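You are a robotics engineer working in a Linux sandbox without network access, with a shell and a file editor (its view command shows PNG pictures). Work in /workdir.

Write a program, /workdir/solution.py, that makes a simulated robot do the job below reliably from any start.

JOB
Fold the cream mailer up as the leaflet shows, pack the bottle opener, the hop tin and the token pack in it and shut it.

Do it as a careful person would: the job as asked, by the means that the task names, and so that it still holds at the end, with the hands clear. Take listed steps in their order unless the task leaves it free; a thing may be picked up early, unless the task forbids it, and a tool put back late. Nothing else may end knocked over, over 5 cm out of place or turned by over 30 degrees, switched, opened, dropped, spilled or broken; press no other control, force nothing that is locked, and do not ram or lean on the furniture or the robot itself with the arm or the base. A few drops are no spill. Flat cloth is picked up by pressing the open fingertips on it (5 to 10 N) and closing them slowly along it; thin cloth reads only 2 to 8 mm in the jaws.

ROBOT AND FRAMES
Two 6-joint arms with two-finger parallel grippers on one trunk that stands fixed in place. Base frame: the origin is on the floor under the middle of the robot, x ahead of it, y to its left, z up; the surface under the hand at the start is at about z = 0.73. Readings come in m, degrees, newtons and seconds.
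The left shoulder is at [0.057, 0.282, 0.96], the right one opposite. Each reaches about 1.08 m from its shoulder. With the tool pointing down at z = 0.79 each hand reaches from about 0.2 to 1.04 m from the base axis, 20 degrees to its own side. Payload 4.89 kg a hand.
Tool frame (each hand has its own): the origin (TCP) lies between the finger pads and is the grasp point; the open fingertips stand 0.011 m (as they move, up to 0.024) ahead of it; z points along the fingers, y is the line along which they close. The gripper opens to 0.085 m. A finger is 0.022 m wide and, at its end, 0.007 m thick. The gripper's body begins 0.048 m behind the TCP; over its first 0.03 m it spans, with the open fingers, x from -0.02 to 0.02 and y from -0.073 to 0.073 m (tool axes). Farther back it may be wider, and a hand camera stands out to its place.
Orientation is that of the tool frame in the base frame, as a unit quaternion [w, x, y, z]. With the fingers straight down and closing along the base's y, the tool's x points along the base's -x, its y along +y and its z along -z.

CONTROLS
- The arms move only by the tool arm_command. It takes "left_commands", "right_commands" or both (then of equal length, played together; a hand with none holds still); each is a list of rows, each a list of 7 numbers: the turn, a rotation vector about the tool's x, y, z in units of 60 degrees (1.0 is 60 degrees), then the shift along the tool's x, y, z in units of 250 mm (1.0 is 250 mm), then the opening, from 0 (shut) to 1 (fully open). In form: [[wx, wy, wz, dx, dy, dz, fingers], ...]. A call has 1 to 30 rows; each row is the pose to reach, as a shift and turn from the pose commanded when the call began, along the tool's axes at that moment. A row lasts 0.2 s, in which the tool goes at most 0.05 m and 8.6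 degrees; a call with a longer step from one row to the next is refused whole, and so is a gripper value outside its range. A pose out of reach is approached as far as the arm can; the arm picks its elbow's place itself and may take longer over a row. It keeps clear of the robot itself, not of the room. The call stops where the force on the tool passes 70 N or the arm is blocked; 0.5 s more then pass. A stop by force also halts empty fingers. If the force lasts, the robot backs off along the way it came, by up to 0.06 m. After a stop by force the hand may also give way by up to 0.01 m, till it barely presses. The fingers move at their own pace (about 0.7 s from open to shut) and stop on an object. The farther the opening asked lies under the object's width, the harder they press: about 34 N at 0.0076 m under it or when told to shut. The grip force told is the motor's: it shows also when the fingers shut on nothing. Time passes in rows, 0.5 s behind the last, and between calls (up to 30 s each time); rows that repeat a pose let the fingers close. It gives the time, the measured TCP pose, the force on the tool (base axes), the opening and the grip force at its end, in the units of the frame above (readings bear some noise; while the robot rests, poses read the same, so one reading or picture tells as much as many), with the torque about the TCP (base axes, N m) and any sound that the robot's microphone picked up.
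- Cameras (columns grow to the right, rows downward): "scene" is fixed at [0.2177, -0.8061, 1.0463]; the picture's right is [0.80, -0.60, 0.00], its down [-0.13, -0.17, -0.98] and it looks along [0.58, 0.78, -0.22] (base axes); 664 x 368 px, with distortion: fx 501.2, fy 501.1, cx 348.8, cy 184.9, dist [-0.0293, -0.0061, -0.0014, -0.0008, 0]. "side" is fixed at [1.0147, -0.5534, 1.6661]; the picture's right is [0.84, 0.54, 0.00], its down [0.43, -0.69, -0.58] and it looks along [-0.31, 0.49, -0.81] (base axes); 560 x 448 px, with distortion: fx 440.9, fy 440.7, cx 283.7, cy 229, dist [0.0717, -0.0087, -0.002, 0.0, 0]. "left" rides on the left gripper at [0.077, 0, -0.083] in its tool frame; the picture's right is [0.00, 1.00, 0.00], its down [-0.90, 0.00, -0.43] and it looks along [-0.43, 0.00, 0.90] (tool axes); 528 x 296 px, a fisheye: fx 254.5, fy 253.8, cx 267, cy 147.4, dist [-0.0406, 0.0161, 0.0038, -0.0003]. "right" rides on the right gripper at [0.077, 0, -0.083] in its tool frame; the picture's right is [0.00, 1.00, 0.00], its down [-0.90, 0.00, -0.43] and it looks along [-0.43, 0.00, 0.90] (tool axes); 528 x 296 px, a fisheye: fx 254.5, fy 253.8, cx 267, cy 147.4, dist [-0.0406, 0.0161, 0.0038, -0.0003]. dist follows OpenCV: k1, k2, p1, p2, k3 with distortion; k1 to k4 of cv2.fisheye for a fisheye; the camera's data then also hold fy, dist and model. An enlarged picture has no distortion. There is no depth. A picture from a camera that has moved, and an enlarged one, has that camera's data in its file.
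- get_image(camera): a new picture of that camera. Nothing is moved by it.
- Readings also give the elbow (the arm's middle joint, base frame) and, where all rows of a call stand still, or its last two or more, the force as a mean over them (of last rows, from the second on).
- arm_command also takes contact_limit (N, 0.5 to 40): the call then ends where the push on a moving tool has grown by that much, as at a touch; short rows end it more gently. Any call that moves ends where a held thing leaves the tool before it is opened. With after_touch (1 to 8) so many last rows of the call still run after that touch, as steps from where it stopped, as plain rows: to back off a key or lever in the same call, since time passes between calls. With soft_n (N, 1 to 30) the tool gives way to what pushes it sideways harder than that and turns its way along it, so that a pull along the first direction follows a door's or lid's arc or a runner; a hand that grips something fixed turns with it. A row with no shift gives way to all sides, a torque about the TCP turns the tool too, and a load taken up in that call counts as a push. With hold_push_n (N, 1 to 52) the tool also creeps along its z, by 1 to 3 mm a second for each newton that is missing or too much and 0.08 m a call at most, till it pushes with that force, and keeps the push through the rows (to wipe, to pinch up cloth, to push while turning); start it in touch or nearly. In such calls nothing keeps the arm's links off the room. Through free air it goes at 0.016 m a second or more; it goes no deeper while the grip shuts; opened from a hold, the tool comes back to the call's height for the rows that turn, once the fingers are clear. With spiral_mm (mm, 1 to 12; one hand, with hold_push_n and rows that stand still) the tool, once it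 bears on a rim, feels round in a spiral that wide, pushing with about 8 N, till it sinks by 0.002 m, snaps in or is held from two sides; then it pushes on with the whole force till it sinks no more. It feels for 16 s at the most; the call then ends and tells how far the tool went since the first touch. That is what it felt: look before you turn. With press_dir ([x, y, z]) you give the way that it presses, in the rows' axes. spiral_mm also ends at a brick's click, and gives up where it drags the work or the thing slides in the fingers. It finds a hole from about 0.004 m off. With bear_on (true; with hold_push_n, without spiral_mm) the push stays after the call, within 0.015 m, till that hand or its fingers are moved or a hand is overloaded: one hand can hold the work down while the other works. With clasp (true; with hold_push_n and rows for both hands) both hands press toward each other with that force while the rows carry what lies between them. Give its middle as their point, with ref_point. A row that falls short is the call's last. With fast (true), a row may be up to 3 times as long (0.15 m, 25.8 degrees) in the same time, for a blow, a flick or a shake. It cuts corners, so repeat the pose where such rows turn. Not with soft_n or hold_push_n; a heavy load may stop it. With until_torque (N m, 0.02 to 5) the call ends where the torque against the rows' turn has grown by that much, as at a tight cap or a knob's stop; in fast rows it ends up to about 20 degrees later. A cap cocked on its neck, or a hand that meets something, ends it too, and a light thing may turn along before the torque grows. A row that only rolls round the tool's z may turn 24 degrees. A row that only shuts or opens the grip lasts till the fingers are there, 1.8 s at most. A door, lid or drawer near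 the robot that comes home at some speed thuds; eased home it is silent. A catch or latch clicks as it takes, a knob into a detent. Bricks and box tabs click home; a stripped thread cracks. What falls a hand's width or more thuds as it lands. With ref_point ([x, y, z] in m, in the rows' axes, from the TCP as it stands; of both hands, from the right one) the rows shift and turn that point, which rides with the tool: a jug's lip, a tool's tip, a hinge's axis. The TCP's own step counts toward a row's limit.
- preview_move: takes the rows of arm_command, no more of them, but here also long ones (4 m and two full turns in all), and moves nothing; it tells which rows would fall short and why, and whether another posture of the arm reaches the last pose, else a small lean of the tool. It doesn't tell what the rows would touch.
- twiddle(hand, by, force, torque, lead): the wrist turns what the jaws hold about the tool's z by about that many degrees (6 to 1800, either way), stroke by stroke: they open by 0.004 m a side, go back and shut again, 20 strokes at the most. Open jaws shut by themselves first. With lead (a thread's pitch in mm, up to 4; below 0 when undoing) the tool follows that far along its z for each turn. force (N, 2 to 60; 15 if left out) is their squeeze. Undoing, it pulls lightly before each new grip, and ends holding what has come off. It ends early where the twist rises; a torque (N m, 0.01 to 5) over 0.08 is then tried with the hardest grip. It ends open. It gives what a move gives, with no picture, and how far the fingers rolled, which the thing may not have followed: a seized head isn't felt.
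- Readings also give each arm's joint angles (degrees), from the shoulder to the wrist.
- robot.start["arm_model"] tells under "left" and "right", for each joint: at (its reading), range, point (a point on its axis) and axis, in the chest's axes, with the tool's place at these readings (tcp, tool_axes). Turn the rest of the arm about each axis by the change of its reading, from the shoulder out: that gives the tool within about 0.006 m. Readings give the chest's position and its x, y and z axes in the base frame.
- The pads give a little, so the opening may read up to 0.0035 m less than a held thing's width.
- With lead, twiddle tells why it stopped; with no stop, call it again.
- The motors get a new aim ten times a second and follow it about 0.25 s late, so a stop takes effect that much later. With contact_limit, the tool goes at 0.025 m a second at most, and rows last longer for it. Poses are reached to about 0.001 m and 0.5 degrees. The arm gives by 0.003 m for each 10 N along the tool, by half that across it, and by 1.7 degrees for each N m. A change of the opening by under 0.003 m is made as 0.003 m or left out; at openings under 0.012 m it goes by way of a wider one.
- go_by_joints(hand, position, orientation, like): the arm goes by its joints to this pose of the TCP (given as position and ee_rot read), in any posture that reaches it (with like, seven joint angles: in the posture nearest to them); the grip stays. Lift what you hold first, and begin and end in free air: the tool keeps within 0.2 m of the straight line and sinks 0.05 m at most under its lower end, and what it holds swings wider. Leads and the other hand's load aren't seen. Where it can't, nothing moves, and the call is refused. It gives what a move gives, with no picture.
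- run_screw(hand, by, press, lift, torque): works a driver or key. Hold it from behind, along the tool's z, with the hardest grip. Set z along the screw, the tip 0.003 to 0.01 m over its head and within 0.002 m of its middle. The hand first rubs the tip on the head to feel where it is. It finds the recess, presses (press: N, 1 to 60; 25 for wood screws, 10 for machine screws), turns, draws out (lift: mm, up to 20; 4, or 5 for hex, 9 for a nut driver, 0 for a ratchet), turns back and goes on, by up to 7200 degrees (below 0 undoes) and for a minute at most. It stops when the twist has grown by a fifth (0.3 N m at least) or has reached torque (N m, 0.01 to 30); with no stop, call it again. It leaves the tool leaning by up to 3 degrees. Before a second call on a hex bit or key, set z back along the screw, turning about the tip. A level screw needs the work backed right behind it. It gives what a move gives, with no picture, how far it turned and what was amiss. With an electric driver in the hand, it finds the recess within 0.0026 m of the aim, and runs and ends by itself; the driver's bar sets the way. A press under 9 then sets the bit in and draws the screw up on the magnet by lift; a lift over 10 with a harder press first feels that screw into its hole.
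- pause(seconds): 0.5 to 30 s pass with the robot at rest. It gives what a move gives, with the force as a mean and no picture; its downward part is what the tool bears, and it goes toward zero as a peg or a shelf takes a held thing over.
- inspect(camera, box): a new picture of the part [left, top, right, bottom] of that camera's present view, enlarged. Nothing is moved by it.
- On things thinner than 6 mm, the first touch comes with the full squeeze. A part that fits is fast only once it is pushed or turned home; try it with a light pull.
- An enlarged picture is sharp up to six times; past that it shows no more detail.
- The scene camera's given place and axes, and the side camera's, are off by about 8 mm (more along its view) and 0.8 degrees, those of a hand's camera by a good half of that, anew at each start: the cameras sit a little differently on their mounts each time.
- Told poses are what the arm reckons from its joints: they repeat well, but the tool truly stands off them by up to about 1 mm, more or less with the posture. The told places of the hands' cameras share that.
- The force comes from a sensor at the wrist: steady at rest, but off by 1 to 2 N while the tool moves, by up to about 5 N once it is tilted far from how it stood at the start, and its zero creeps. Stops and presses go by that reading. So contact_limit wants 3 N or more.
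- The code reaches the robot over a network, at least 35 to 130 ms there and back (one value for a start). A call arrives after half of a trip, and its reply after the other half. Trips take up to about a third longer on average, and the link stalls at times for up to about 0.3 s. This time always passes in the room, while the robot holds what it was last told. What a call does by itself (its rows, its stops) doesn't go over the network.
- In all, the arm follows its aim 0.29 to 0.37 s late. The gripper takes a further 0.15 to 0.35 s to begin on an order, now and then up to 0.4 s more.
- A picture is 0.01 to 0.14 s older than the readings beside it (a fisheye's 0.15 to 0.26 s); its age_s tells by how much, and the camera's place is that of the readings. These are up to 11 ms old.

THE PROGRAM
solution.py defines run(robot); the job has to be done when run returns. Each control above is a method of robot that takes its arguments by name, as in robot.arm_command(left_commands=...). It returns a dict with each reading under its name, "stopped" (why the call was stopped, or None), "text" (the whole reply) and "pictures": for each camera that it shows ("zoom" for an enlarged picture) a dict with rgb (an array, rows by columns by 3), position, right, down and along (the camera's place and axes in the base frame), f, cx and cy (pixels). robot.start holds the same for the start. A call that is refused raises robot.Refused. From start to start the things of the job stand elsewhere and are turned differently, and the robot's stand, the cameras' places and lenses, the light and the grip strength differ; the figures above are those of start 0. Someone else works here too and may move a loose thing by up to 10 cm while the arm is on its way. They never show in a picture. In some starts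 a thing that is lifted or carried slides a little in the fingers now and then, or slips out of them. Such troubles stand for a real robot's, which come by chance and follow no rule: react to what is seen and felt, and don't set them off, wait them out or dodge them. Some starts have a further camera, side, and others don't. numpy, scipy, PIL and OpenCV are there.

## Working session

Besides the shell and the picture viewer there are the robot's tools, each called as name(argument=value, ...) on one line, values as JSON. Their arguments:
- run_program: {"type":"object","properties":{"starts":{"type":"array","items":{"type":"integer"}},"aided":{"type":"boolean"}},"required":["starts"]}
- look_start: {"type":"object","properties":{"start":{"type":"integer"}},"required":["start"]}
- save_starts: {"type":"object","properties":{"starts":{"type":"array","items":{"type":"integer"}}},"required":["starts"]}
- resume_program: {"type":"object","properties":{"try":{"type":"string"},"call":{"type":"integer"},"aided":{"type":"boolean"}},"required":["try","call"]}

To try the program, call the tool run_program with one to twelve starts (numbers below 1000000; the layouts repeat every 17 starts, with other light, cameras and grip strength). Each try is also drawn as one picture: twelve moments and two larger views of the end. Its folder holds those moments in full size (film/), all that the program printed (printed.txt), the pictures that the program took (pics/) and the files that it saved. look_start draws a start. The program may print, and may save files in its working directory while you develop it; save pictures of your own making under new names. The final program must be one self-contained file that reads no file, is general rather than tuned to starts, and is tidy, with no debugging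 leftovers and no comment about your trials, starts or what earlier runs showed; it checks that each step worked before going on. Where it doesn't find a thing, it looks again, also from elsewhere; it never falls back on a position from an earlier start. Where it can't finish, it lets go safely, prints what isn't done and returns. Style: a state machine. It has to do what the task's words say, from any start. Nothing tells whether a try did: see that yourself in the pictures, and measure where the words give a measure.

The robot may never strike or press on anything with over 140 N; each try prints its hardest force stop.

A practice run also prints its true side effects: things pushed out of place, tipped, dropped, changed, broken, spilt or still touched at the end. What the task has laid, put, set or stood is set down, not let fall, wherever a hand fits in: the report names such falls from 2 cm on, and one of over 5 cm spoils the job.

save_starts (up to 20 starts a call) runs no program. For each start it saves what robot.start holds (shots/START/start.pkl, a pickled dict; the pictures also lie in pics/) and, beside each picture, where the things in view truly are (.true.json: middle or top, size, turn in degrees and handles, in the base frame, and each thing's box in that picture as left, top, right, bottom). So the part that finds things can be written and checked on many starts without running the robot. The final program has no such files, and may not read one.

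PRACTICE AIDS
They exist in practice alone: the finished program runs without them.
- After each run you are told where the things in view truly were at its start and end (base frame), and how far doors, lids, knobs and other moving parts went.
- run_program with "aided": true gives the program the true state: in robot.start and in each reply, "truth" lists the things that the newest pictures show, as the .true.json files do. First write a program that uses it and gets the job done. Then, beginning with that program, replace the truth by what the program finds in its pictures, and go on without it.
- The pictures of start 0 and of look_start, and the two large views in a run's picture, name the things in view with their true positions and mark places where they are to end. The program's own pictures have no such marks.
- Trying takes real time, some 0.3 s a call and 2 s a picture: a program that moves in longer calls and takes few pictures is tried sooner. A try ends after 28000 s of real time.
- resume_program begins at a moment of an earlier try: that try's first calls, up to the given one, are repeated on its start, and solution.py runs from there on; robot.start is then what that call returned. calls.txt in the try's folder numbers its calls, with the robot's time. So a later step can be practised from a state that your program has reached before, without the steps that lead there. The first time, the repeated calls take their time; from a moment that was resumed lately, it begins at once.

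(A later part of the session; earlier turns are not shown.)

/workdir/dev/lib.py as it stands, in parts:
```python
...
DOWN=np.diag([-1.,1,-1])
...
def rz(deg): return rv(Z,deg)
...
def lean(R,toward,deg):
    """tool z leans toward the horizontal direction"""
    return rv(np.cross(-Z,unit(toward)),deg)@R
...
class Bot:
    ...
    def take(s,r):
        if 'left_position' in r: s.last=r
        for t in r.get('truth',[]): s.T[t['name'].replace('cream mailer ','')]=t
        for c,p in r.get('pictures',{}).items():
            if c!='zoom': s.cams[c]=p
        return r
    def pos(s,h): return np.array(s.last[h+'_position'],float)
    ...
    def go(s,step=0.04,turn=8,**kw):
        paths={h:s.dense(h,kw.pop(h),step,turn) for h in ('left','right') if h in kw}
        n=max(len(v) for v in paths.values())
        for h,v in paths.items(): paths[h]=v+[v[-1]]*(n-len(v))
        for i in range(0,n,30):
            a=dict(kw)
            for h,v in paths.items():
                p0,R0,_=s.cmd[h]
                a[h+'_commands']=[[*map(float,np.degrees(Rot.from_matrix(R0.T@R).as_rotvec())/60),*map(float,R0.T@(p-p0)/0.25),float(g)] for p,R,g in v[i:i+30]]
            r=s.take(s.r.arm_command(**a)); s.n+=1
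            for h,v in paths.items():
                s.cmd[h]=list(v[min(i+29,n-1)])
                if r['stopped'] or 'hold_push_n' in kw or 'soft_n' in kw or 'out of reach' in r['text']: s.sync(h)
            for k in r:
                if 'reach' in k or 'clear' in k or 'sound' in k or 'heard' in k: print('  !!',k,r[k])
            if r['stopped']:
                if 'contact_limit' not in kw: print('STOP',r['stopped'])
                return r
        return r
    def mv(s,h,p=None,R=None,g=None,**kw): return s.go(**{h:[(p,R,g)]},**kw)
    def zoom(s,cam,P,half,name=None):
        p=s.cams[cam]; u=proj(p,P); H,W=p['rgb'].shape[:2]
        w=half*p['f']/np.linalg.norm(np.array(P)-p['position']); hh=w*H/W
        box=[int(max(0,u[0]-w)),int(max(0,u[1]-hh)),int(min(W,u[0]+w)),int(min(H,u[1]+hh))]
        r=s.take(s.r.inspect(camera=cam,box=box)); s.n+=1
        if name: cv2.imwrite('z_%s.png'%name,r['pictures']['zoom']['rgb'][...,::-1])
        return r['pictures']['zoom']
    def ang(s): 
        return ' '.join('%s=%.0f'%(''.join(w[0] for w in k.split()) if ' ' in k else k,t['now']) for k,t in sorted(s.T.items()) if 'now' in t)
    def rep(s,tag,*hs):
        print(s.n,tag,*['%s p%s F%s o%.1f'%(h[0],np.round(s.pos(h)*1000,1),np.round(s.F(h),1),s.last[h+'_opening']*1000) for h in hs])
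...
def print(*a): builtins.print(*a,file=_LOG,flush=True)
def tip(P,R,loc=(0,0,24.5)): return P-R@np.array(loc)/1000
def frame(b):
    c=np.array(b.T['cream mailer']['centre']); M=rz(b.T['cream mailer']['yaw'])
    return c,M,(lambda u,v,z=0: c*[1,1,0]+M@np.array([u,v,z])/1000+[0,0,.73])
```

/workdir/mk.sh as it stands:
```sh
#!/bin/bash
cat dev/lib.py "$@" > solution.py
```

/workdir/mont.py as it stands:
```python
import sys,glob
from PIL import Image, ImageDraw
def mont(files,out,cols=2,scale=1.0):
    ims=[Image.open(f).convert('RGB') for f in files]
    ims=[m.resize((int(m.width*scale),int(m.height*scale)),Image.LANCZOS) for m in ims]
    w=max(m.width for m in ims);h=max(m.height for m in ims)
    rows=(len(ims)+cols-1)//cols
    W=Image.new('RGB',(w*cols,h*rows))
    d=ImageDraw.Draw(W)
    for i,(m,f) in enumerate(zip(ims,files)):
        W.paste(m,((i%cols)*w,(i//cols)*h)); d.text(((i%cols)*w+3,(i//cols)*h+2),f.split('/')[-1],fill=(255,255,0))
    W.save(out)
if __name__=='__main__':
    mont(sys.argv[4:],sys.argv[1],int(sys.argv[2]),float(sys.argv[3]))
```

```bash
cd /workdir; d=$(ls -d runs/*|tail -1); cat $d/log.txt | grep -v -E "^(right_|chest|left_(j|e|g))"
```

```text
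3 touch l p[679.6 139.9 757.4] F[-5.  -0.6 15.2] o0.0
clock: 5.8
left_position: [0.6796, 0.1399, 0.7574]
left_contact_force: [-5.0, -0.6, 15.2]
left_mean force: [-4.42, -0.1, 13.01]
left_still pressing with: 15
left_moment: [-0.06, -0.05, 0.04]
left_opening: 0.0
left joints allow a turn about the tool's z of: [260.0, -80.0]
4 hold l p[679.7 139.9 757.4] F[-4.7 -0.8 15.9] o0.0
5 table r p[576.1  71.9 744.1] F[0.9 0.9 0.5] o85.3
z0 0.15516966564221857
8 edge fw=0.0 c=[0.666, 0.11, 0.731] -88.0 r p[584.8  72.4 744.3] F[ 0.4  0.  -0.1] o85.3 l p[679.9 140.1 757.4] F[-4.1 -0.2 15. ] o0.0
v0 -124.1916635598478
9 z0 fw=0.0 c=[0.666, 0.11, 0.731] -88.0 r p[585.1  71.9 744. ] F[-1.8  1.5  0.5] o85.3 l p[679.9 140.1 757.4] F[-4.   0.  15.5] o0.0
10 z3 fw=1.7 c=[0.667, 0.11, 0.731] -88.0 r p[586.1  71.5 745.8] F[-3.   0.5 -1.1] o85.3 l p[680.4 140.3 757.2] F[-2.8  0.1 14.6] o0.0
11 z7 fw=4.8 c=[0.667, 0.11, 0.731] -88.0 r p[586.9  71.7 749.7] F[-3.  -1.6 -1.4] o85.3 l p[680.8 140.4 757.2] F[-2.1  0.8 15. ] o0.0
12 z12 fw=0.6 c=[0.667, 0.11, 0.731] -88.0 r p[589.5  72.3 755.8] F[ 0.4  0.  -0.5] o85.3 l p[680.8 140.4 757.2] F[-2.   0.3 14.4] o0.0
13 z20 fw=0.6 c=[0.667, 0.11, 0.731] -88.0 r p[594.3  72.5 763.9] F[-0.2 -0.5 -0.1] o85.3 l p[680.8 140.4 757.2] F[-2.1  0.7 14.4] o0.0
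15 rel fw=0.6 c=[0.667, 0.11, 0.731] -88.0 r p[574.5  71.1 758.6] F[0.6 0.  0.8] o85.3 l p[680.8 140.4 757.2] F[-1.9  0.3 14.1] o0.0
16 to45 fw=0.6 c=[0.667, 0.11, 0.731] -88.0 r p[617.1  73.  771.8] F[-0.5  0.  -0.4] o85.3 l p[680.8 140.4 757.2] F[-2.1  0.7 14.9] o0.0
17 rel fw=0.6 c=[0.667, 0.11, 0.731] -88.0 r p[574.   70.9 771.6] F[ 0.2 -0.6 -0.3] o85.3 l p[680.8 140.4 757.2] F[-2.1  0.3 14.4] o0.0
18 to90 fw=0.6 c=[0.667, 0.11, 0.731] -88.0 r p[646.1  73.6 772.1] F[-0.2 -0.3  0. ] o85.3 l p[680.8 140.4 757.2] F[-2.1  0.3 14.8] o0.0
19 rel fw=0.6 c=[0.667, 0.11, 0.731] -88.0 r p[574.2  70.8 771.8] F[0.8 0.  0.2] o85.3 l p[680.8 140.4 757.2] F[-1.5  0.3 13.9] o0.0
20 to120 fw=0.6 c=[0.667, 0.11, 0.731] -88.0 r p[669.7  74.3 787. ] F[-5.6 -1.3 -1.8] o85.3 l p[681.2 140.3 757.6] F[ 2.3  0.  15.1] o0.0
21 rel fw=0.6 c=[0.667, 0.11, 0.731] -88.0 r p[573.7  71.7 771.2] F[ 0.6 -0.5  0.7] o85.3 l p[680.7 140.3 757.5] F[-2.3  0.3 13.9] o0.0
22 to150 fw=0.6 c=[0.667, 0.11, 0.731] -88.0 r p[686.5  76.4 772.2] F[-13.4  -0.7   2. ] o85.3 l p[682.2 140.6 757.2] F[ 7.6 -1.  15.5] o0.0
23 rel fw=0.6 c=[0.668, 0.109, 0.731] -88.0 r p[574.   71.4 772.4] F[-0.6 -0.3  1.3] o85.3 l p[681.  140.1 757.4] F[-2.3 -0.6 14.6] o0.0
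23 rel2 fw=0.6 c=[0.668, 0.109, 0.731] -88.0 r p[573.5  71.4 771.4] F[0.1 0.8 1.9] o85.3 l p[681.  140.1 757.4] F[-2.4 -0.5 14.2] o0.0
bw=0 fw=1 lbe=0 lfe=0 liw=-0 llw=0 low=0 lwt=-0 lid=-0 rbe=0 rfe=0 riw=0 row=0 rwt=-0
```

```bash
cd /workdir; cat > dev/e5.py <<'E'
def run(robot):
    b=Bot(robot); c,M,W=frame(b)
    D=M@rz(90)@DOWN
    RL=lean(rz(90)@D,M@[1,0,0],40)
    RR=lean(rz(-90)@D,M@[0,1,0],4)
    U=45
    b.go(left=[(tip(W(-45,30,40),RL),RL,0.0),(tip(W(-45,30,10),RL),)],right=[(W(U,-95,100),RR,1)])
    r=b.go(left=[(None,)]*5,hold_push_n=20,bear_on=True,press_dir=list(RL.T@-Z)); b.rep('touch','left')
    sy=np.sign(RR[:,1]@M[:,1]); loc=(0,-42.6*sy,11)
    E=lambda v,z: tip(W(U,v,z),RR,loc)
    def a(tag):
        b.rep(tag+' fw=%s c=%s %s'%(b.T['front wall']['now'],b.T['cream mailer']['centre'],b.T['cream mailer']['yaw']),'right')
    b.go(right=[(E(-132,10),)])
    b.zoom('scene',W(0,-80,20),0.12)
    b.go(right=[(E(-132,-0.3),),(E(-124,-0.3),),(E(-118,-0.3),)],step=0.004); a('pre')
    for th in (5,12,20,30,40):
        t=np.radians(th); b.mv('right',E(-61.6-56.5*np.cos(t),-0.3+58*np.sin(t)),step=0.003); a('arc%d'%th)
    b.go(right=[(E(-135,37),)],step=0.01); a('rel')
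    if b.T['front wall']['now']<8: return
    for th in (60,90,110,130,150):
        t=np.radians(th)
        if th<=90: e=[(E(-135,8),),(E(-61.6-(63-0)*np.cos(t)*0.5-1.5/np.sin(t),8 if th<0 else 1.5+63*0.5*np.sin(t)),)]
        else: e=[(E(-66,40),),(E(-61.6-50*np.cos(t)-1.5*np.sin(t),1.5+50*np.sin(t)-1.5*np.cos(t)),)]
        b.go(right=e,step=0.015); a('to%d'%th)
        b.go(right=[(E(-66,55 if th>90 else 20),),(E(-135,20),)],step=0.03); a('rel')
    b.take(robot.pause(seconds=4)); a('rel2')
    print(b.ang())
E
./mk.sh dev/e5.py
```

```text
(no output)
```

run_program(starts=[1], aided=true)

```text
start 1: the program ran to its end; ended at 16 s after 11 calls; force stops 0; side effects: gift is still touched; picture: runs/008_start1/film.png
truly, at the start (base frame, m): cream mailer middle [0.666, 0.11, 0.731], turned -88.0 degrees; bottle opener middle [0.716, 0.437, 0.739], turned 91.0 degrees; cream mailer inside top [0.67, 0.11, 0.733], turned -88.0 degrees; hop tin middle [0.805, 0.394, 0.739], turned -58.0 degrees; token pack middle [0.705, -0.196, 0.739], turned -145.0 degrees; cream mailer left inner wall middle [0.66, 0.314, 0.731], turned to 0.0 degrees (shut 90.0, open 0.0); cream mailer left wall top middle [0.661, 0.279, 0.731], turned to 0.0 degrees (shut 90.0, open 0.0); cream mailer right front ear middle [0.578, -0.02, 0.731], turned to -0.0 degrees (shut 90.0, open 0.0); cream mailer left outer wall middle [0.662, 0.245, 0.731], turned to 0.0 degrees (shut 90.0, open 0.0); cream mailer right wall top middle [0.671, -0.06, 0.731], turned to 0.0 degrees (shut 90.0, open 0.0); cream mailer left front ear middle [0.57, 0.234, 0.731], turned to -0.0 degrees (shut 90.0, open 0.0); cream mailer right inner wall middle [0.672, -0.095, 0.731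], turned to 0.0 degrees (shut 90.0, open 0.0); cream mailer left back ear middle [0.754, 0.24, 0.731], turned to 0.0 degrees (shut 90.0, open 0.0); cream mailer right outer wall middle [0.67, -0.025, 0.731], turned to 0.0 degrees (shut 90.0, open 0.0); cream mailer front wall middle [0.573, 0.107, 0.731], turned to 0.0 degrees (shut 90.0, open 0.0); cream mailer left lid wing middle [0.848, 0.23, 0.731], turned to 0.0 degrees (shut 90.0, open 0.0)
truly, at the end (base frame, m): cream mailer middle [0.669, 0.11, 0.731], turned -87.0 degrees; bottle opener middle [0.716, 0.437, 0.739], turned 91.0 degrees; cream mailer inside top [0.673, 0.11, 0.733], turned -87.0 degrees; hop tin middle [0.805, 0.394, 0.739], turned -58.0 degrees; token pack middle [0.705, -0.196, 0.739], turned -145.0 degrees; cream mailer front wall middle [0.577, 0.105, 0.732], turned to 0.0 degrees (shut 90.0, open 0.0); cream mailer left outer wall middle [0.663, 0.245, 0.732], turned to 0.0 degrees (shut 90.0, open 0.0); cream mailer back wall middle [0.762, 0.114, 0.731], turned to 0.0 degrees (shut 90.0, open 0.0); cream mailer left back ear middle [0.755, 0.241, 0.732], turned to 0.0 degrees (shut 90.0, open 0.0); cream mailer right front ear middle [0.584, -0.022, 0.732], turned to 0.0 degrees (shut 90.0, open 0.0); cream mailer left wall top middle [0.661, 0.28, 0.732], turned to -0.0 degrees (shut 90.0, open 0.0); cream mailer left front ear middle [0.572, 0.233, 0.732], turned to 0.0 degrees (shut 90.0, open 0.0); cream mailer right outer wall middle [0.676, -0.025, 0.732], turned to 0.1 degrees (shut 90.0, open 0.0); cream mailer left inner wall middle [0.66, 0.314, 0.732], turned to -0.0 degrees (shut 90.0, open 0.0); cream mailer right wall top middle [0.678, -0.06, 0.732], turned to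 -0.0 degrees (shut 90.0, open 0.0); cream mailer left lid wing middle [0.849, 0.234, 0.731], turned to 0.0 degrees (shut 90.0, open 0.0)
truly, parts that move: cream mailer left inner wall turns from 90 (shut) to 0 (open) degrees: 0 at the start, 0 to 0 on the way, -0 at the end; cream mailer left wall top turns from 90 (shut) to 0 (open) degrees: 0 at the start, 0 to 0 on the way, -0 at the end; cream mailer right front ear turns from 90 (shut) to 0 (open) degrees: -0 at the start, -0 to -0 on the way, 0 at the end; cream mailer left outer wall turns from 90 (shut) to 0 (open) degrees: 0 at the start, 0 to 0 on the way, 0 at the end; cream mailer right wall top turns from 90 (shut) to 0 (open) degrees: 0 at the start, 0 to 0 on the way, -0 at the end; cream mailer left front ear turns from 90 (shut) to 0 (open) degrees: -0 at the start, -0 to -0 on the way, 0 at the end; cream mailer right inner wall turns from 90 (shut) to 0 (open) degrees: 0 at the start, 0 to 0 on the way, 0 at the end; cream mailer left back ear turns from 90 (shut) to 0 (open) degrees: 0 at the start, 0 to 0 on the way, 0 at the end
```

```bash
cd /workdir; d=$(ls -d runs/*|tail -1); cat $d/log.txt
```

```text
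2 touch l p[693.2 172.  756.8] F[-7.4 -1.3 19.9] o0.0
5 pre fw=0.0 c=[0.668, 0.11, 0.731] -88.0 r p[588.1  61.6 743.5] F[-7.8 -2.   2. ] o85.6
6 arc5 fw=2.9 c=[0.669, 0.11, 0.731] -88.0 r p[588.8  61.5 747. ] F[-4.8 -2.5 -1.1] o85.3
7 arc12 fw=9.0 c=[0.669, 0.11, 0.731] -87.0 r p[590.   61.4 753.7] F[-6.  -3.3 -2.4] o85.3
8 arc20 fw=-0.0 c=[0.669, 0.11, 0.731] -87.0 r p[593.7  62.  762.6] F[0.3 0.5 0.5] o85.3
9 arc30 fw=0.0 c=[0.669, 0.11, 0.731] -87.0 r p[598.4  62.4 772.3] F[-1.   0.  -0.6] o85.3
10 arc40 fw=0.0 c=[0.669, 0.11, 0.731] -87.0 r p[603.8  62.5 780.3] F[-0.1  0.3  0.4] o85.3
11 rel fw=0.0 c=[0.669, 0.11, 0.731] -87.0 r p[573.7  61.3 780.8] F[ 0.7 -0.3  0.4] o85.3
```

```bash
cd /workdir; cat > dev/e6.py <<'E'
def run(robot):
    b=Bot(robot); c,M,W=frame(b)
    D=M@rz(90)@DOWN
    RL=rz(90)@D
    b.go(left=[(tip(W(-40,20,40),RL),RL,0.0),(tip(W(-40,20,8),RL),)])
    b.zoom('scene',W(0,-80,20),0.12)
    def a(tag):
        b.rep(tag+' fw=%s c=%s %s'%(b.T['front wall']['now'],b.T['cream mailer']['centre'],b.T['cream mailer']['yaw']),'right','left')
    r=b.go(left=[(None,)]*5,hold_push_n=8); a('touch')
    r=b.go(left=[(b.cmd['left'][0]+[-0.09,0,0],)],hold_push_n=8,step=0.01); a('drag')
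    c,M,W=frame(b); D=M@rz(90)@DOWN
    RL=lean(rz(90)@D,M@[1,0,0],25)
    RR=lean(D,M@[0,1,0],45); U=45
    E=lambda v,z: tip(W(U,v,z),RR,(-7,0,20.5))
    def arc(th,r=48):
        t=np.radians(th); return E(-61.6-r*np.cos(t)-5.5*np.sin(t),1.5+r*np.sin(t)-5.5*np.cos(t))
    b.go(left=[(b.cmd['left'][0]+[0,0,0.02],),(tip(W(-40,35,20),RL),RL),(tip(W(-40,35,8),RL),)],right=[(E(-150,100),RR,0),(E(-150,-22),)])
    r=b.go(left=[(None,)]*5,hold_push_n=15,bear_on=True,press_dir=list(RL.T@-Z)); a('hold')
    b.go(right=[(E(-118,-22),)])
    cur=-15
    for th in (10,25,45,70,90,110,130,150):
        b.go(right=[(arc(t),) for t in np.arange(th,cur,-10)[::-1]],step=0.015); a('to%d'%th)
        cur=max(th-60,-15)
        b.go(right=[(arc(t),) for t in np.arange(th-15,cur-1,-15)],step=0.03); a('rel')
    b.take(robot.pause(seconds=5)); a('rel2')
    print(b.ang())
E
./mk.sh dev/e6.py
```

```text
(no output)
```

run_program(starts=[1], aided=true)

```text
start 1: the program ran to its end; ended at 45 s after 24 calls; force stops 5, the hardest at 80 N; side effects: gift is still touched; picture: runs/009_start1/film.png
truly, at the start (base frame, m): cream mailer middle [0.666, 0.11, 0.731], turned -88.0 degrees; bottle opener middle [0.716, 0.437, 0.739], turned 91.0 degrees; cream mailer inside top [0.67, 0.11, 0.733], turned -88.0 degrees; hop tin middle [0.805, 0.394, 0.739], turned -58.0 degrees; token pack middle [0.705, -0.196, 0.739], turned -145.0 degrees; cream mailer left inner wall middle [0.66, 0.314, 0.731], turned to 0.0 degrees (shut 90.0, open 0.0); cream mailer left wall top middle [0.661, 0.279, 0.731], turned to 0.0 degrees (shut 90.0, open 0.0); cream mailer right front ear middle [0.578, -0.02, 0.731], turned to -0.0 degrees (shut 90.0, open 0.0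); cream mailer left outer wall middle [0.662, 0.245, 0.731], turned to 0.0 degrees (shut 90.0, open 0.0); cream mailer right wall top middle [0.671, -0.06, 0.731], turned to 0.0 degrees (shut 90.0, open 0.0); cream mailer left front ear middle [0.57, 0.234, 0.731], turned to -0.0 degrees (shut 90.0, open 0.0); cream mailer right inner wall middle [0.672, -0.095, 0.731], turned to 0.0 degrees (shut 90.0, open 0.0); cream mailer left back ear middle [0.754, 0.24, 0.731], turned to 0.0 degrees (shut 90.0, open 0.0); cream mailer right outer wall middle [0.67, -0.025, 0.731], turned to 0.0 degrees (shut 90.0, open 0.0); cream mailer front wall middle [0.573, 0.107, 0.731], turned to 0.0 degrees (shut 90.0, open 0.0); cream mailer left lid wing middle [0.848, 0.23, 0.731], turned to 0.0 degrees (shut 90.0, open 0.0)
truly, at the end (base frame, m): cream mailer middle [0.627, 0.108, 0.732], turned -85.0 degrees; bottle opener middle [0.716, 0.437, 0.739], turned 91.0 degrees; cream mailer inside top [0.631, 0.109, 0.733], turned -85.0 degrees; hop tin middle [0.805, 0.394, 0.739], turned -58.0 degrees; token pack middle [0.705, -0.196, 0.739], turned -145.0 degrees; cream mailer front wall middle [0.535, 0.101, 0.732], turned to -0.1 degrees (shut 90.0, open 0.0); cream mailer back wall middle [0.72, 0.116, 0.732], turned to 0.0 degrees (shut 90.0, open 0.0); cream mailer left outer wall middle [0.616, 0.243, 0.732], turned to 0.1 degrees (shut 90.0, open 0.0); cream mailer right front ear middle [0.546, -0.026, 0.732], turned to -0.0 degrees (shut 90.0, open 0.0); cream mailer left back ear middle [0.708, 0.243, 0.732], turned to 0.1 degrees (shut 90.0, open 0.0); cream mailer left wall top middle [0.613, 0.278, 0.732], turned to -0.0 degrees (shut 90.0, open 0.0); cream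 mailer right outer wall middle [0.638, -0.026, 0.732], turned to -0.0 degrees (shut 90.0, open 0.0); cream mailer left front ear middle [0.525, 0.228, 0.732], turned to 0.0 degrees (shut 90.0, open 0.0); cream mailer left inner wall middle [0.611, 0.312, 0.732], turned to -0.0 degrees (shut 90.0, open 0.0); cream mailer lid middle [0.811, 0.123, 0.732], turned to -0.0 degrees (shut 90.0, open 0.0); cream mailer right wall top middle [0.641, -0.061, 0.732], turned to 0.0 degrees (shut 90.0, open 0.0)
truly, parts that move: cream mailer left inner wall turns from 90 (shut) to 0 (open) degrees: 0 at the start, 0 to 0 on the way, -0 at the end; cream mailer left wall top turns from 90 (shut) to 0 (open) degrees: 0 at the start, 0 to 0 on the way, -0 at the end; cream mailer right front ear turns from 90 (shut) to 0 (open) degrees: -0 at the start, -0 to -0 on the way, -0 at the end; cream mailer left outer wall turns from 90 (shut) to 0 (open) degrees: 0 at the start, 0 to 0.1 on the way, 0.1 at the end; cream mailer right wall top turns from 90 (shut) to 0 (open) degrees: 0 at the start, 0 to 0 on the way, 0 at the end; cream mailer left front ear turns from 90 (shut) to 0 (open) degrees: -0 at the start, -0 to -0 on the way, 0 at the end; cream mailer right inner wall turns from 90 (shut) to 0 (open) degrees: 0 at the start, 0 to 0 on the way, 0 at the end; cream mailer left back ear turns from 90 (shut) to 0 (open) degrees: 0 at the start, 0 to 0.1 on the way, 0.1 at the end
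```

```bash
cd /workdir; d=$(ls -d runs/*|tail -1); cat $d/log.txt
```

```text
3 touch fw=0.0 c=[0.666, 0.11, 0.731] -88.0 r p[ 555.8  -70.5 1070. ] F[-0.1  0.2  1. ] o85.3 l p[684.1 150.7 755.6] F[-2.2  0.6  9.1] o0.0
4 drag fw=0.1 c=[0.621, 0.107, 0.731] -86.0 r p[ 555.9  -70.5 1069.8] F[-0.4  0.   0.3] o85.3 l p[595.9 150.5 755.8] F[1.7 0.6 8.9] o0.0
6 hold fw=0.1 c=[0.62, 0.107, 0.731] -86.0 r p[454.2  50.3 717.5] F[ 0.4 -1.3 -0.2] o0.0 l p[650.4 159.8 757.7] F[-4.7  1.2 14.5] o0.0
STOP stopped in row 1 (right hand): the force on the tool passed its limit at 70 N (the readings are from after the stop); the commanded pose is now the measured one
8 to10 fw=0.1 c=[0.621, 0.108, 0.731] -86.0 r p[476.5  50.3 726.7] F[-53.9  -3.7 -35. ] o0.0 l p[650.4 159.9 758.1] F[-0.8 -0.4  0.8] o0.0
9 rel fw=0.1 c=[0.621, 0.108, 0.731] -86.0 r p[476.   50.5 725.9] F[-57.8  -8.1  -6.7] o0.0 l p[649.8 159.7 758.4] F[-0.7 -0.5  0.4] o0.0
STOP stopped in row 4 (right hand): the force on the tool passed its limit at 71 N (the readings are from after the stop); the commanded pose is now the measured one
10 to25 fw=0.1 c=[0.621, 0.108, 0.731] -86.0 r p[475.9  50.4 730.6] F[-4.3 -1.4  1.2] o0.0 l p[650.8 160.  758.1] F[-0.8 -0.2  1.1] o0.0
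11 rel fw=0.1 c=[0.621, 0.108, 0.731] -86.0 r p[476.5  50.9 731. ] F[-57.6 -13.    6. ] o0.8 l p[649.9 159.8 758.5] F[-1.3 -0.2  0.7] o0.0
STOP stopped in row 6 (right hand): the force on the tool passed its limit at 80 N (the readings are from after the stop); the commanded pose is now the measured one
12 to45 fw=1.2 c=[0.627, 0.108, 0.731] -85.0 r p[479.   51.2 744.2] F[ 0.6 -1.3 22.9] o0.0 l p[650.4 160.  758.2] F[-1.1 -0.1  0.9] o0.0
STOP stopped in row 3 (right hand): the force on the tool passed its limit at 70 N (the readings are from after the stop); the commanded pose is now the measured one
13 rel fw=1.2 c=[0.627, 0.108, 0.731] -85.0 r p[485.9  52.  749.5] F[-3.1 -1.6  2.8] o0.0 l p[650.6 160.  758.1] F[-1.   0.2  1. ] o0.0
STOP stopped in row 7 (right hand): the force on the tool passed its limit at 70 N (the readings are from after the stop); the commanded pose is now the measured one
14 to70 fw=1.2 c=[0.627, 0.108, 0.731] -85.0 r p[491.6  52.9 753.3] F[-4.3 -1.5  2.1] o0.0 l p[650.4 159.9 758.1] F[-1.9  0.3  1.9] o0.0
15 rel fw=-0.1 c=[0.627, 0.108, 0.732] -85.0 r p[497.   54.3 755.7] F[ 6.  -3.8 28.7] o0.0 l p[650.3 159.9 758.1] F[-0.6  0.   1.2] o0.0
16 to90 fw=-0.1 c=[0.627, 0.108, 0.732] -85.0 r p[536.6  56.3 788.5] F[ 1.2 -0.9 -0.2] o0.0 l p[650.5 160.  758.1] F[-1.5 -0.3  1.5] o0.0
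17 rel fw=-0.1 c=[0.627, 0.108, 0.732] -85.0 r p[498.5  53.5 759.8] F[ 0.8 -1.3 -0.5] o0.0 l p[650.5 160.  758.1] F[-1.2 -0.1  2. ] o0.0
18 to110 fw=-0.1 c=[0.627, 0.108, 0.732] -85.0 r p[553.6  57.2 787.6] F[ 0.3 -1.1 -0.2] o0.0 l p[650.5 160.  758.1] F[-0.9  0.   1.8] o0.0
19 rel fw=-0.1 c=[0.627, 0.108, 0.732] -85.0 r p[507.4  54.  773.7] F[ 0.6 -0.9 -0.4] o0.0 l p[650.5 160.  758.1] F[-0.6  0.2  0.9] o0.0
20 to130 fw=-0.1 c=[0.627, 0.108, 0.732] -85.0 r p[569.   58.3 781.4] F[ 0.9 -1.1 -0.1] o0.0 l p[650.5 160.  758.1] F[-1.   0.2  1.7] o0.0
21 rel fw=-0.1 c=[0.627, 0.108, 0.732] -85.0 r p[521.6  55.  783.4] F[ 0.8 -1.7  0. ] o0.0 l p[650.5 160.  758.1] F[-0.9  0.3  1.8] o0.0
22 to150 fw=-0.1 c=[0.627, 0.108, 0.732] -85.0 r p[581.   59.9 769.8] F[ 0.3 -1.4  0.1] o0.0 l p[650.5 160.  758.1] F[-1.  -0.1  1.5] o0.0
23 rel fw=-0.1 c=[0.627, 0.108, 0.732] -85.0 r p[536.5  56.2 788.2] F[ 0.4 -0.8 -0.6] o0.0 l p[650.5 160.  758.1] F[-0.8  0.2  1.1] o0.0
23 rel2 fw=-0.1 c=[0.627, 0.108, 0.732] -85.0 r p[536.7  56.3 788.4] F[ 1.1 -1.3 -1. ] o0.0 l p[650.5 160.  758.1] F[-1.2  0.   1.5] o0.0
bw=0 fw=-0 lbe=0 lfe=0 liw=-0 llw=0 low=0 lwt=-0 lid=-0 rbe=0 rfe=-0 riw=0 row=-0 rwt=0
```

```bash
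cd /workdir; sed -i "s/if 'contact_limit' not in kw: print('STOP',r\['stopped'\])/if 'contact_limit' not in kw: print('STOP',r['stopped']); raise SystemExit/" dev/lib.py
cat > dev/e7.py <<'E'
def run(robot):
    b=Bot(robot); c,M,W=frame(b)
    D=M@rz(90)@DOWN
    b.go(left=[(tip(W(0,40,40),D),D,0.0)])
    b.zoom('scene',W(0,-80,20),0.12)
    prev=[np.array(b.T['cream mailer']['centre'])]
    def a(tag):
        c=np.array(b.T['cream mailer']['centre'])
        b.rep(tag+' dc=%s %s'%(np.round((c-prev[0])*1000)[:2],b.T['cream mailer']['yaw']),'left'); prev[0]=c
    def trial(tag,R,g,L,F,steps,mode):
        c,M,W=frame(b)
        b.go(left=[(b.cmd['left'][0]+[0,0,0.015],),(tip(W(0,40,18),R,(0,0,L)),R,g),(tip(W(0,40,6),R,(0,0,L)),)])
        b.go(left=[(None,)]*4,hold_push_n=F); a(tag+' touch')
        for d,st in steps:
            if mode: b.go(left=[(b.cmd['left'][0]+[d,0,0],)],hold_push_n=F,step=st)
            else:
                b.go(left=[(b.cmd['left'][0]+[d,0,0]-(Z*F*0.0003 if d==steps[0][0] else 0),)],step=st)
            a(tag+' d=%g st=%g'%(d,st))
    trial('closed x 8N',D,0,24.5,8,[(-0.02,0.002),(0.02,0.01)],1)
    trial('closed x 20N',D,0,24.5,20,[(-0.02,0.002),(0.02,0.01)],1)
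    trial('open x 10N',D,1,11,10,[(-0.02,0.002),(0.02,0.01)],1)
    trial('open x 10N pos',D,1,11,10,[(-0.02,0.002),(0.02,0.01)],0)
    trial('open x 4N',D,1,11,4,[(-0.02,0.002),(0.02,0.01)],1)
    b.go(left=[(b.cmd['left'][0]+[0,0,0.015],)])
E
./mk.sh dev/e7.py
```

```text
(no output)
```

run_program(starts=[1], aided=true)

```text
start 1: the program ran to its end; ended at 16 s after 10 calls; force stops 1, the hardest at 70 N; side effects: gift is still touched; picture: runs/010_start1/film.png
truly, at the start (base frame, m): cream mailer middle [0.666, 0.11, 0.731], turned -88.0 degrees; bottle opener middle [0.716, 0.437, 0.739], turned 91.0 degrees; cream mailer inside top [0.67, 0.11, 0.733], turned -88.0 degrees; hop tin middle [0.805, 0.394, 0.739], turned -58.0 degrees; token pack middle [0.705, -0.196, 0.739], turned -145.0 degrees; cream mailer left inner wall middle [0.66, 0.314, 0.731], turned to 0.0 degrees (shut 90.0, open 0.0); cream mailer left wall top middle [0.661, 0.279, 0.731], turned to 0.0 degrees (shut 90.0, open 0.0); cream mailer right front ear middle [0.578, -0.02, 0.731], turned to -0.0 degrees (shut 90.0, open 0.0); cream mailer left outer wall middle [0.662, 0.245, 0.731], turned to 0.0 degrees (shut 90.0, open 0.0); cream mailer right wall top middle [0.671, -0.06, 0.731], turned to 0.0 degrees (shut 90.0, open 0.0); cream mailer left front ear middle [0.57, 0.234, 0.731], turned to -0.0 degrees (shut 90.0, open 0.0); cream mailer right inner wall middle [0.672, -0.095, 0.731], turned to 0.0 degrees (shut 90.0, open 0.0); cream mailer left back ear middle [0.754, 0.24, 0.731], turned to 0.0 degrees (shut 90.0, open 0.0); cream mailer right outer wall middle [0.67, -0.025, 0.731], turned to 0.0 degrees (shut 90.0, open 0.0);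 cream mailer front wall middle [0.573, 0.107, 0.731], turned to 0.0 degrees (shut 90.0, open 0.0); cream mailer left lid wing middle [0.848, 0.23, 0.731], turned to 0.0 degrees (shut 90.0, open 0.0)
truly, at the end (base frame, m): cream mailer middle [0.661, 0.108, 0.731], turned -88.0 degrees; bottle opener middle [0.716, 0.437, 0.739], turned 91.0 degrees; cream mailer inside top [0.665, 0.108, 0.733], turned -88.0 degrees; hop tin middle [0.805, 0.394, 0.739], turned -58.0 degrees; token pack middle [0.705, -0.196, 0.739], turned -145.0 degrees; cream mailer back wall middle [0.754, 0.111, 0.732], turned to 0.0 degrees (shut 90.0, open 0.0); cream mailer front wall middle [0.568, 0.105, 0.732], turned to 0.1 degrees (shut 90.0, open 0.0); cream mailer left back ear middle [0.749, 0.238, 0.732], turned to 0.0 degrees (shut 90.0, open 0.0); cream mailer left outer wall middle [0.657, 0.243, 0.732], turned to 0.2 degrees (shut 90.0, open 0.0); cream mailer right back ear middle [0.757, -0.016, 0.732], turned to 0.0 degrees (shut 90.0, open 0.0); cream mailer right outer wall middle [0.665, -0.027, 0.732], turned to 0.0 degrees (shut 90.0, open 0.0); cream mailer lid middle [0.845, 0.114, 0.732], turned to -0.0 degrees (shut 90.0, open 0.0); cream mailer left wall top middle [0.656, 0.278, 0.732], turned to -0.0 degrees (shut 90.0, open 0.0); cream mailer right wall top middle [0.666, -0.062, 0.732], turned to -0.0 degrees (shut 90.0, open 0.0); cream mailer left front ear middle [0.566, 0.233, 0.732], turned to 0.0 degrees (shut 90.0, open 0.0); cream mailer right front ear middle [0.573, -0.022, 0.732], turned to 0.0 degrees (shut 90.0, open 0.0)
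truly, parts that move: cream mailer left inner wall turns from 90 (shut) to 0 (open) degrees: 0 at the start, 0 to 0 on the way, 0 at the end; cream mailer left wall top turns from 90 (shut) to 0 (open) degrees: 0 at the start, 0 to 0 on the way, -0 at the end; cream mailer right front ear turns from 90 (shut) to 0 (open) degrees: -0 at the start, -0 to -0 on the way, 0 at the end; cream mailer left outer wall turns from 90 (shut) to 0 (open) degrees: 0 at the start, 0 to 0.2 on the way, 0.2 at the end; cream mailer right wall top turns from 90 (shut) to 0 (open) degrees: 0 at the start, 0 to 0 on the way, -0 at the end; cream mailer left front ear turns from 90 (shut) to 0 (open) degrees: -0 at the start, -0 to -0 on the way, 0 at the end; cream mailer right inner wall turns from 90 (shut) to 0 (open) degrees: 0 at the start, 0 to 0 on the way, 0 at the end; cream mailer left back ear turns from 90 (shut) to 0 (open) degrees: 0 at the start, 0 to 0 on the way, 0 at the end
```

```bash
cd /workdir; d=$(ls -d runs/*|tail -1); cat $d/log.txt
```

```text
4 closed x 8N touch dc=[0. 0.] -88.0 l p[705.6 111.7 755.3] F[-2.8  0.6 10.8] o0.0
5 closed x 8N d=-0.02 st=0.002 dc=[-7. -1.] -88.0 l p[687.6 111.4 755.4] F[3.6 0.3 7.2] o0.0
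6 closed x 8N d=0.02 st=0.01 dc=[8. 0.] -88.0 l p[705.6 111.3 755.2] F[-4.  -0.1 10.2] o0.0
8 closed x 20N touch dc=[0. 0.] -88.0 l p[706.6 110.7 755. ] F[-5.5  1.8 19.9] o0.0
9 closed x 20N d=-0.02 st=0.002 dc=[-9.  0.] -88.0 l p[692.2 110.9 755.2] F[ 9.5  1.2 22.7] o0.0
STOP stopped in row 2 (left hand): the force on the tool passed its limit at 70 N (the readings are from after the stop); the commanded pose is now the measured one
```

```bash
cd /workdir; cat > dev/e8.py <<'E'
def run(robot):
    b=Bot(robot); c,M,W=frame(b)
    D=M@rz(90)@DOWN
    b.go(left=[(tip(W(-190,-110,40),D),D,0.0)])
    b.zoom('scene',W(0,-80,20),0.12)
    prev=[np.array(b.T['cream mailer']['centre'])]
    def a(tag):
        c=np.array(b.T['cream mailer']['centre'])
        b.rep(tag+' dc=%s %s'%(np.round((c-prev[0])*1000)[:2],b.T['cream mailer']['yaw']),'left'); prev[0]=c
    def trial(tag,u,v,z,R,g,loc,zs,drag=()):
        c,M,W=frame(b)
        b.go(left=[(b.cmd['left'][0]+[0,0,0.015],),(tip(W(u,v,18),R,loc),R,g),(tip(W(u,v,6),R,loc),)])
        for d in zs:
            b.go(left=[(tip(W(u,v,z+d),R,loc),)],step=0.002); a(tag+' %g tipz=%.1f'%(d,(b.pos('left')[2]+(R@loc)[2]/1000-0.73)*1000))
        b.zoom('scene',W(u,v,10),0.06,tag)
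        for d in drag:
            b.go(left=[(b.cmd['left'][0]+[d,0,0],)],step=0.004); a(tag+' drag %g'%d)
    trial('tab_closed',-190,-110,0,D,0,(0,0,24.5),[0,-1.5,-3,-5])
    trial('card_closed',0,40,3,D,0,(0,0,24.5),[0,-1.5,-3,-5])
    trial('card_open',0,40,3,D,1,(0,0,11),[0,-1.5,-3],[-0.02,0.02])
    R=lean(D,[1,0,0],25)
    trial('card_open_tilt',0,40,3,R,1,(7.8,0,11),[0,-1.5],[-0.02,0.02])
    b.go(left=[(b.cmd['left'][0]+[0,0,0.015],)])
E
./mk.sh dev/e8.py
```

```text
(no output)
```

run_program(starts=[1], aided=true)

```text
start 1: the program ran to its end; ended at 30 s after 28 calls; force stops 0; side effects: none; picture: runs/011_start1/film.png
truly, at the start (base frame, m): cream mailer middle [0.666, 0.11, 0.731], turned -88.0 degrees; bottle opener middle [0.716, 0.437, 0.739], turned 91.0 degrees; cream mailer inside top [0.67, 0.11, 0.733], turned -88.0 degrees; hop tin middle [0.805, 0.394, 0.739], turned -58.0 degrees; token pack middle [0.705, -0.196, 0.739], turned -145.0 degrees; cream mailer left inner wall middle [0.66, 0.314, 0.731], turned to 0.0 degrees (shut 90.0, open 0.0); cream mailer left wall top middle [0.661, 0.279, 0.731], turned to 0.0 degrees (shut 90.0, open 0.0); cream mailer right front ear middle [0.578, -0.02, 0.731], turned to -0.0 degrees (shut 90.0, open 0.0); cream mailer left outer wall middle [0.662, 0.245, 0.731], turned to 0.0 degrees (shut 90.0, open 0.0); cream mailer right wall top middle [0.671, -0.06, 0.731], turned to 0.0 degrees (shut 90.0, open 0.0); cream mailer left front ear middle [0.57, 0.234, 0.731], turned to -0.0 degrees (shut 90.0, open 0.0); cream mailer right inner wall middle [0.672, -0.095, 0.731], turned to 0.0 degrees (shut 90.0, open 0.0); cream mailer left back ear middle [0.754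, 0.24, 0.731], turned to 0.0 degrees (shut 90.0, open 0.0); cream mailer right outer wall middle [0.67, -0.025, 0.731], turned to 0.0 degrees (shut 90.0, open 0.0); cream mailer front wall middle [0.573, 0.107, 0.731], turned to 0.0 degrees (shut 90.0, open 0.0); cream mailer left lid wing middle [0.848, 0.23, 0.731], turned to 0.0 degrees (shut 90.0, open 0.0)
truly, at the end (base frame, m): cream mailer middle [0.668, 0.111, 0.731], turned -88.0 degrees; bottle opener middle [0.716, 0.437, 0.739], turned 91.0 degrees; cream mailer inside top [0.672, 0.111, 0.733], turned -88.0 degrees; hop tin middle [0.805, 0.394, 0.739], turned -58.0 degrees; token pack middle [0.705, -0.196, 0.739], turned -145.0 degrees; cream mailer back wall middle [0.761, 0.114, 0.731], turned to 0.0 degrees (shut 90.0, open 0.0); cream mailer front wall middle [0.575, 0.109, 0.732], turned to 0.0 degrees (shut 90.0, open 0.0); cream mailer right back ear middle [0.763, -0.014, 0.732], turned to 0.0 degrees (shut 90.0, open 0.0); cream mailer left back ear middle [0.756, 0.241, 0.732], turned to 0.0 degrees (shut 90.0, open 0.0); cream mailer right outer wall middle [0.671, -0.024, 0.732], turned to 0.0 degrees (shut 90.0, open 0.0); cream mailer left outer wall middle [0.664, 0.246, 0.732], turned to 0.0 degrees (shut 90.0, open 0.0); cream mailer lid middle [0.852, 0.116, 0.732], turned to 0.0 degrees (shut 90.0, open 0.0); cream mailer right wall top middle [0.672, -0.059, 0.732], turned to 0.0 degrees (shut 90.0, open 0.0); cream mailer left wall top middle [0.663, 0.281, 0.732], turned to -0.0 degrees (shut 90.0, open 0.0); cream mailer right front ear middle [0.579, -0.019, 0.732], turned to -0.0 degrees (shut 90.0, open 0.0); cream mailer right lid wing middle [0.856, 0.001, 0.732], turned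 to -0.0 degrees (shut 90.0, open 0.0)
truly, parts that move: cream mailer left inner wall turns from 90 (shut) to 0 (open) degrees: 0 at the start, 0 to 0 on the way, 0 at the end; cream mailer left wall top turns from 90 (shut) to 0 (open) degrees: 0 at the start, 0 to 0 on the way, -0 at the end; cream mailer right front ear turns from 90 (shut) to 0 (open) degrees: -0 at the start, -0 to -0 on the way, -0 at the end; cream mailer left outer wall turns from 90 (shut) to 0 (open) degrees: 0 at the start, 0 to 0 on the way, 0 at the end; cream mailer right wall top turns from 90 (shut) to 0 (open) degrees: 0 at the start, 0 to 0 on the way, 0 at the end; cream mailer left front ear turns from 90 (shut) to 0 (open) degrees: -0 at the start, -0 to -0 on the way, -0 at the end; cream mailer right inner wall turns from 90 (shut) to 0 (open) degrees: 0 at the start, 0 to 0 on the way, 0 at the end; cream mailer left back ear turns from 90 (shut) to 0 (open) degrees: 0 at the start, 0 to 0 on the way, 0 at the end
```

```bash
cd /workdir; d=$(ls -d runs/*|tail -1); cat $d/log.txt; python3 mont.py m.png 2 0.8 $d/z_*.png
```

```text
4 tab_closed 0 tipz=-0.1 dc=[0. 0.] -88.0 l p[548.9 296.3 754.4] F[ 0.1 -0.3  0.7] o0.0
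5 tab_closed -1.5 tipz=-1.1 dc=[0. 0.] -88.0 l p[548.8 296.2 753.4] F[-0.1 -0.2  0.6] o0.0
6 tab_closed -3 tipz=-1.6 dc=[0. 0.] -88.0 l p[548.7 296.2 752.9] F[-0.3 -0.4  3.5] o0.0
7 tab_closed -5 tipz=-1.6 dc=[0. 0.] -88.0 l p[548.8 296.  752.9] F[-1.7 -0.1  8.3] o0.0
10 card_closed 0 tipz=3.3 dc=[0. 0.] -88.0 l p[706.1 111.8 757.8] F[ 0.1 -0.5  0.5] o0.0
11 card_closed -1.5 tipz=2.2 dc=[0. 0.] -88.0 l p[705.9 111.4 756.7] F[ 0.1 -0.4  0.4] o0.0
12 card_closed -3 tipz=1.1 dc=[0. 0.] -88.0 l p[705.9 111.7 755.6] F[-0.5 -0.4  2.7] o0.0
13 card_closed -5 tipz=1.0 dc=[0. 0.] -88.0 l p[705.9 111.7 755.5] F[-1.6  0.4  7.1] o0.0
16 card_open 0 tipz=3.0 dc=[0. 0.] -88.0 l p[705.6 112.1 744. ] F[ 0.  -0.2  0.4] o85.3
17 card_open -1.5 tipz=1.9 dc=[0. 0.] -88.0 l p[705.9 111.7 742.9] F[ 0.  -0.1  0.2] o85.3
18 card_open -3 tipz=1.4 dc=[0. 0.] -88.0 l p[705.9 111.6 742.4] F[0.1 0.  2.7] o85.3
20 card_open drag -0.02 dc=[-9.  0.] -88.0 l p[686.  111.7 742.5] F[0.2 0.2 8.3] o85.3
21 card_open drag 0.02 dc=[10.  0.] -88.0 l p[705.3 111.9 742.2] F[-1.4 -0.5  3.9] o85.3
23 card_open_tilt 0 tipz=3.4 dc=[0. 0.] -88.0 l p[708.5 111.9 746.7] F[-1.4 -1.1  0.8] o85.3
24 card_open_tilt -1.5 tipz=2.7 dc=[0. 0.] -88.0 l p[708.7 111.8 746. ] F[-1.3 -1.7  2.7] o85.3
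26 card_open_tilt drag -0.02 dc=[-11.   0.] -87.0 l p[689.5 112.1 745.9] F[ 0.2 -1.   3.8] o85.3
27 card_open_tilt drag 0.02 dc=[12.  1.] -88.0 l p[708.1 111.9 745.8] F[-3.3 -1.4  3.9] o85.6
```

View /workdir/m.png

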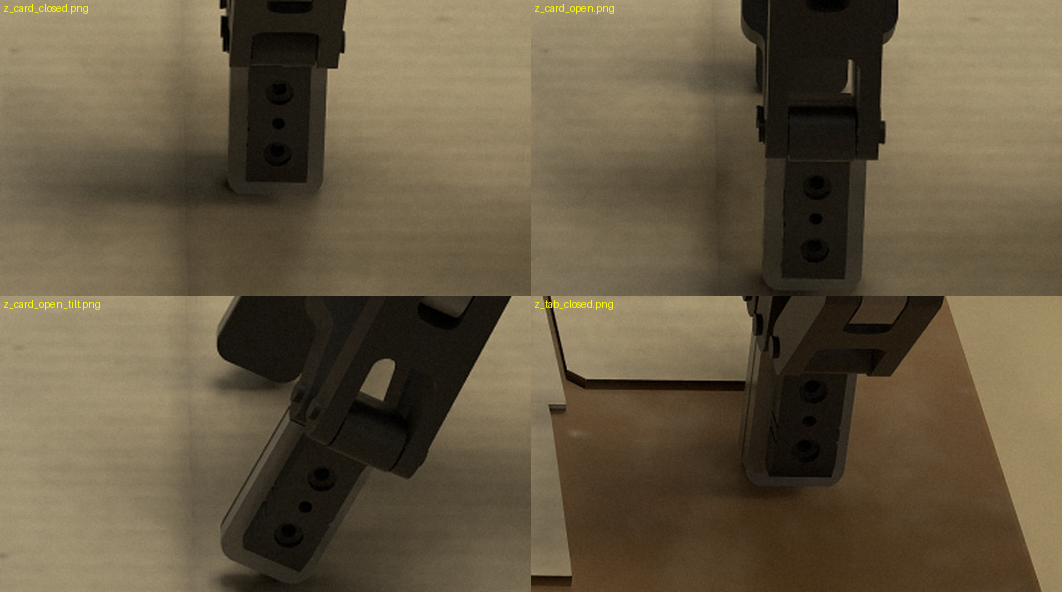

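```bash
cd /workdir; sed -i "s/loc=(0,0,24.5)/loc=(0,0,23)/" dev/lib.py
cat > dev/e9.py <<'E'
def run(robot):
    b=Bot(robot); c,M,W=frame(b)
    D=M@rz(90)@DOWN
    RL=lean(D,M@[1,0,0],0); RL=lean(rz(90)@D,M@[1,0,0],30)
    RR=lean(rz(-90)@D,M@[0,1,0],3)
    U=45
    b.go(left=[(tip(W(-45,35,40),RL),RL,0.0),(tip(W(-45,35,10),RL),)],right=[(W(U,-95,100),RR,1)])
    r=b.go(left=[(None,)]*5,hold_push_n=30,bear_on=True,press_dir=list(RL.T@-Z)); b.rep('touch','left')
    sy=np.sign(RR[:,1]@M[:,1]); loc=(0,-42.6*sy,9.5)
    E=lambda v,z: tip(W(U,v,z),RR,loc)
    def a(tag):
        b.rep(tag+' fw=%s c=%s %s'%(b.T['front wall']['now'],b.T['cream mailer']['centre'],b.T['cream mailer']['yaw']),'right')
    b.go(right=[(E(-132,10),)])
    b.zoom('scene',W(0,-80,20),0.12)
    b.go(right=[(E(-130,-0.8),)],step=0.004); a('down')
    b.go(right=[(E(-124,-0.8),),(E(-116,-0.8),)],step=0.004); a('pre')
    for th in (5,12,20,30,40):
        t=np.radians(th); b.mv('right',E(-61.6-54.5*np.cos(t),-0.8+56*np.sin(t)),step=0.003); a('arc%d'%th)
    b.go(right=[(E(-135,35),)],step=0.01); a('rel')
    if b.T['front wall']['now']<8: return
    RR=lean(rz(180)@D,M@[0,1,0],45) if 0 else lean(D,M@[0,1,0],30)
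    E=lambda v,z: tip(W(U,v,z),RR,(-11,0,23))
    def arc(th,r=50):
        t=np.radians(th); return E(-61.6-r*np.cos(t)-1.5*np.sin(t),1.5+r*np.sin(t)-1.5*np.cos(t))
    b.go(right=[(b.cmd['right'][0]+[-0.02,0,0.06],),(E(-150,50),RR,0),(E(-150,12),)])
    b.go(right=[(E(-115,12),)],step=0.01); a('under')
    cur=12
    for th in (45,70,90,110,130,150):
        b.go(right=[(arc(t),) for t in np.arange(th,cur,-10)[::-1]],step=0.015); a('to%d'%th)
        cur=max(th-60,15)
        b.go(right=[(arc(t),) for t in np.arange(th-15,cur-1,-15)],step=0.03); a('rel')
    b.take(robot.pause(seconds=5)); a('rel2')
    print(b.ang())
E
./mk.sh dev/e9.py
```

```text
(no output)
```

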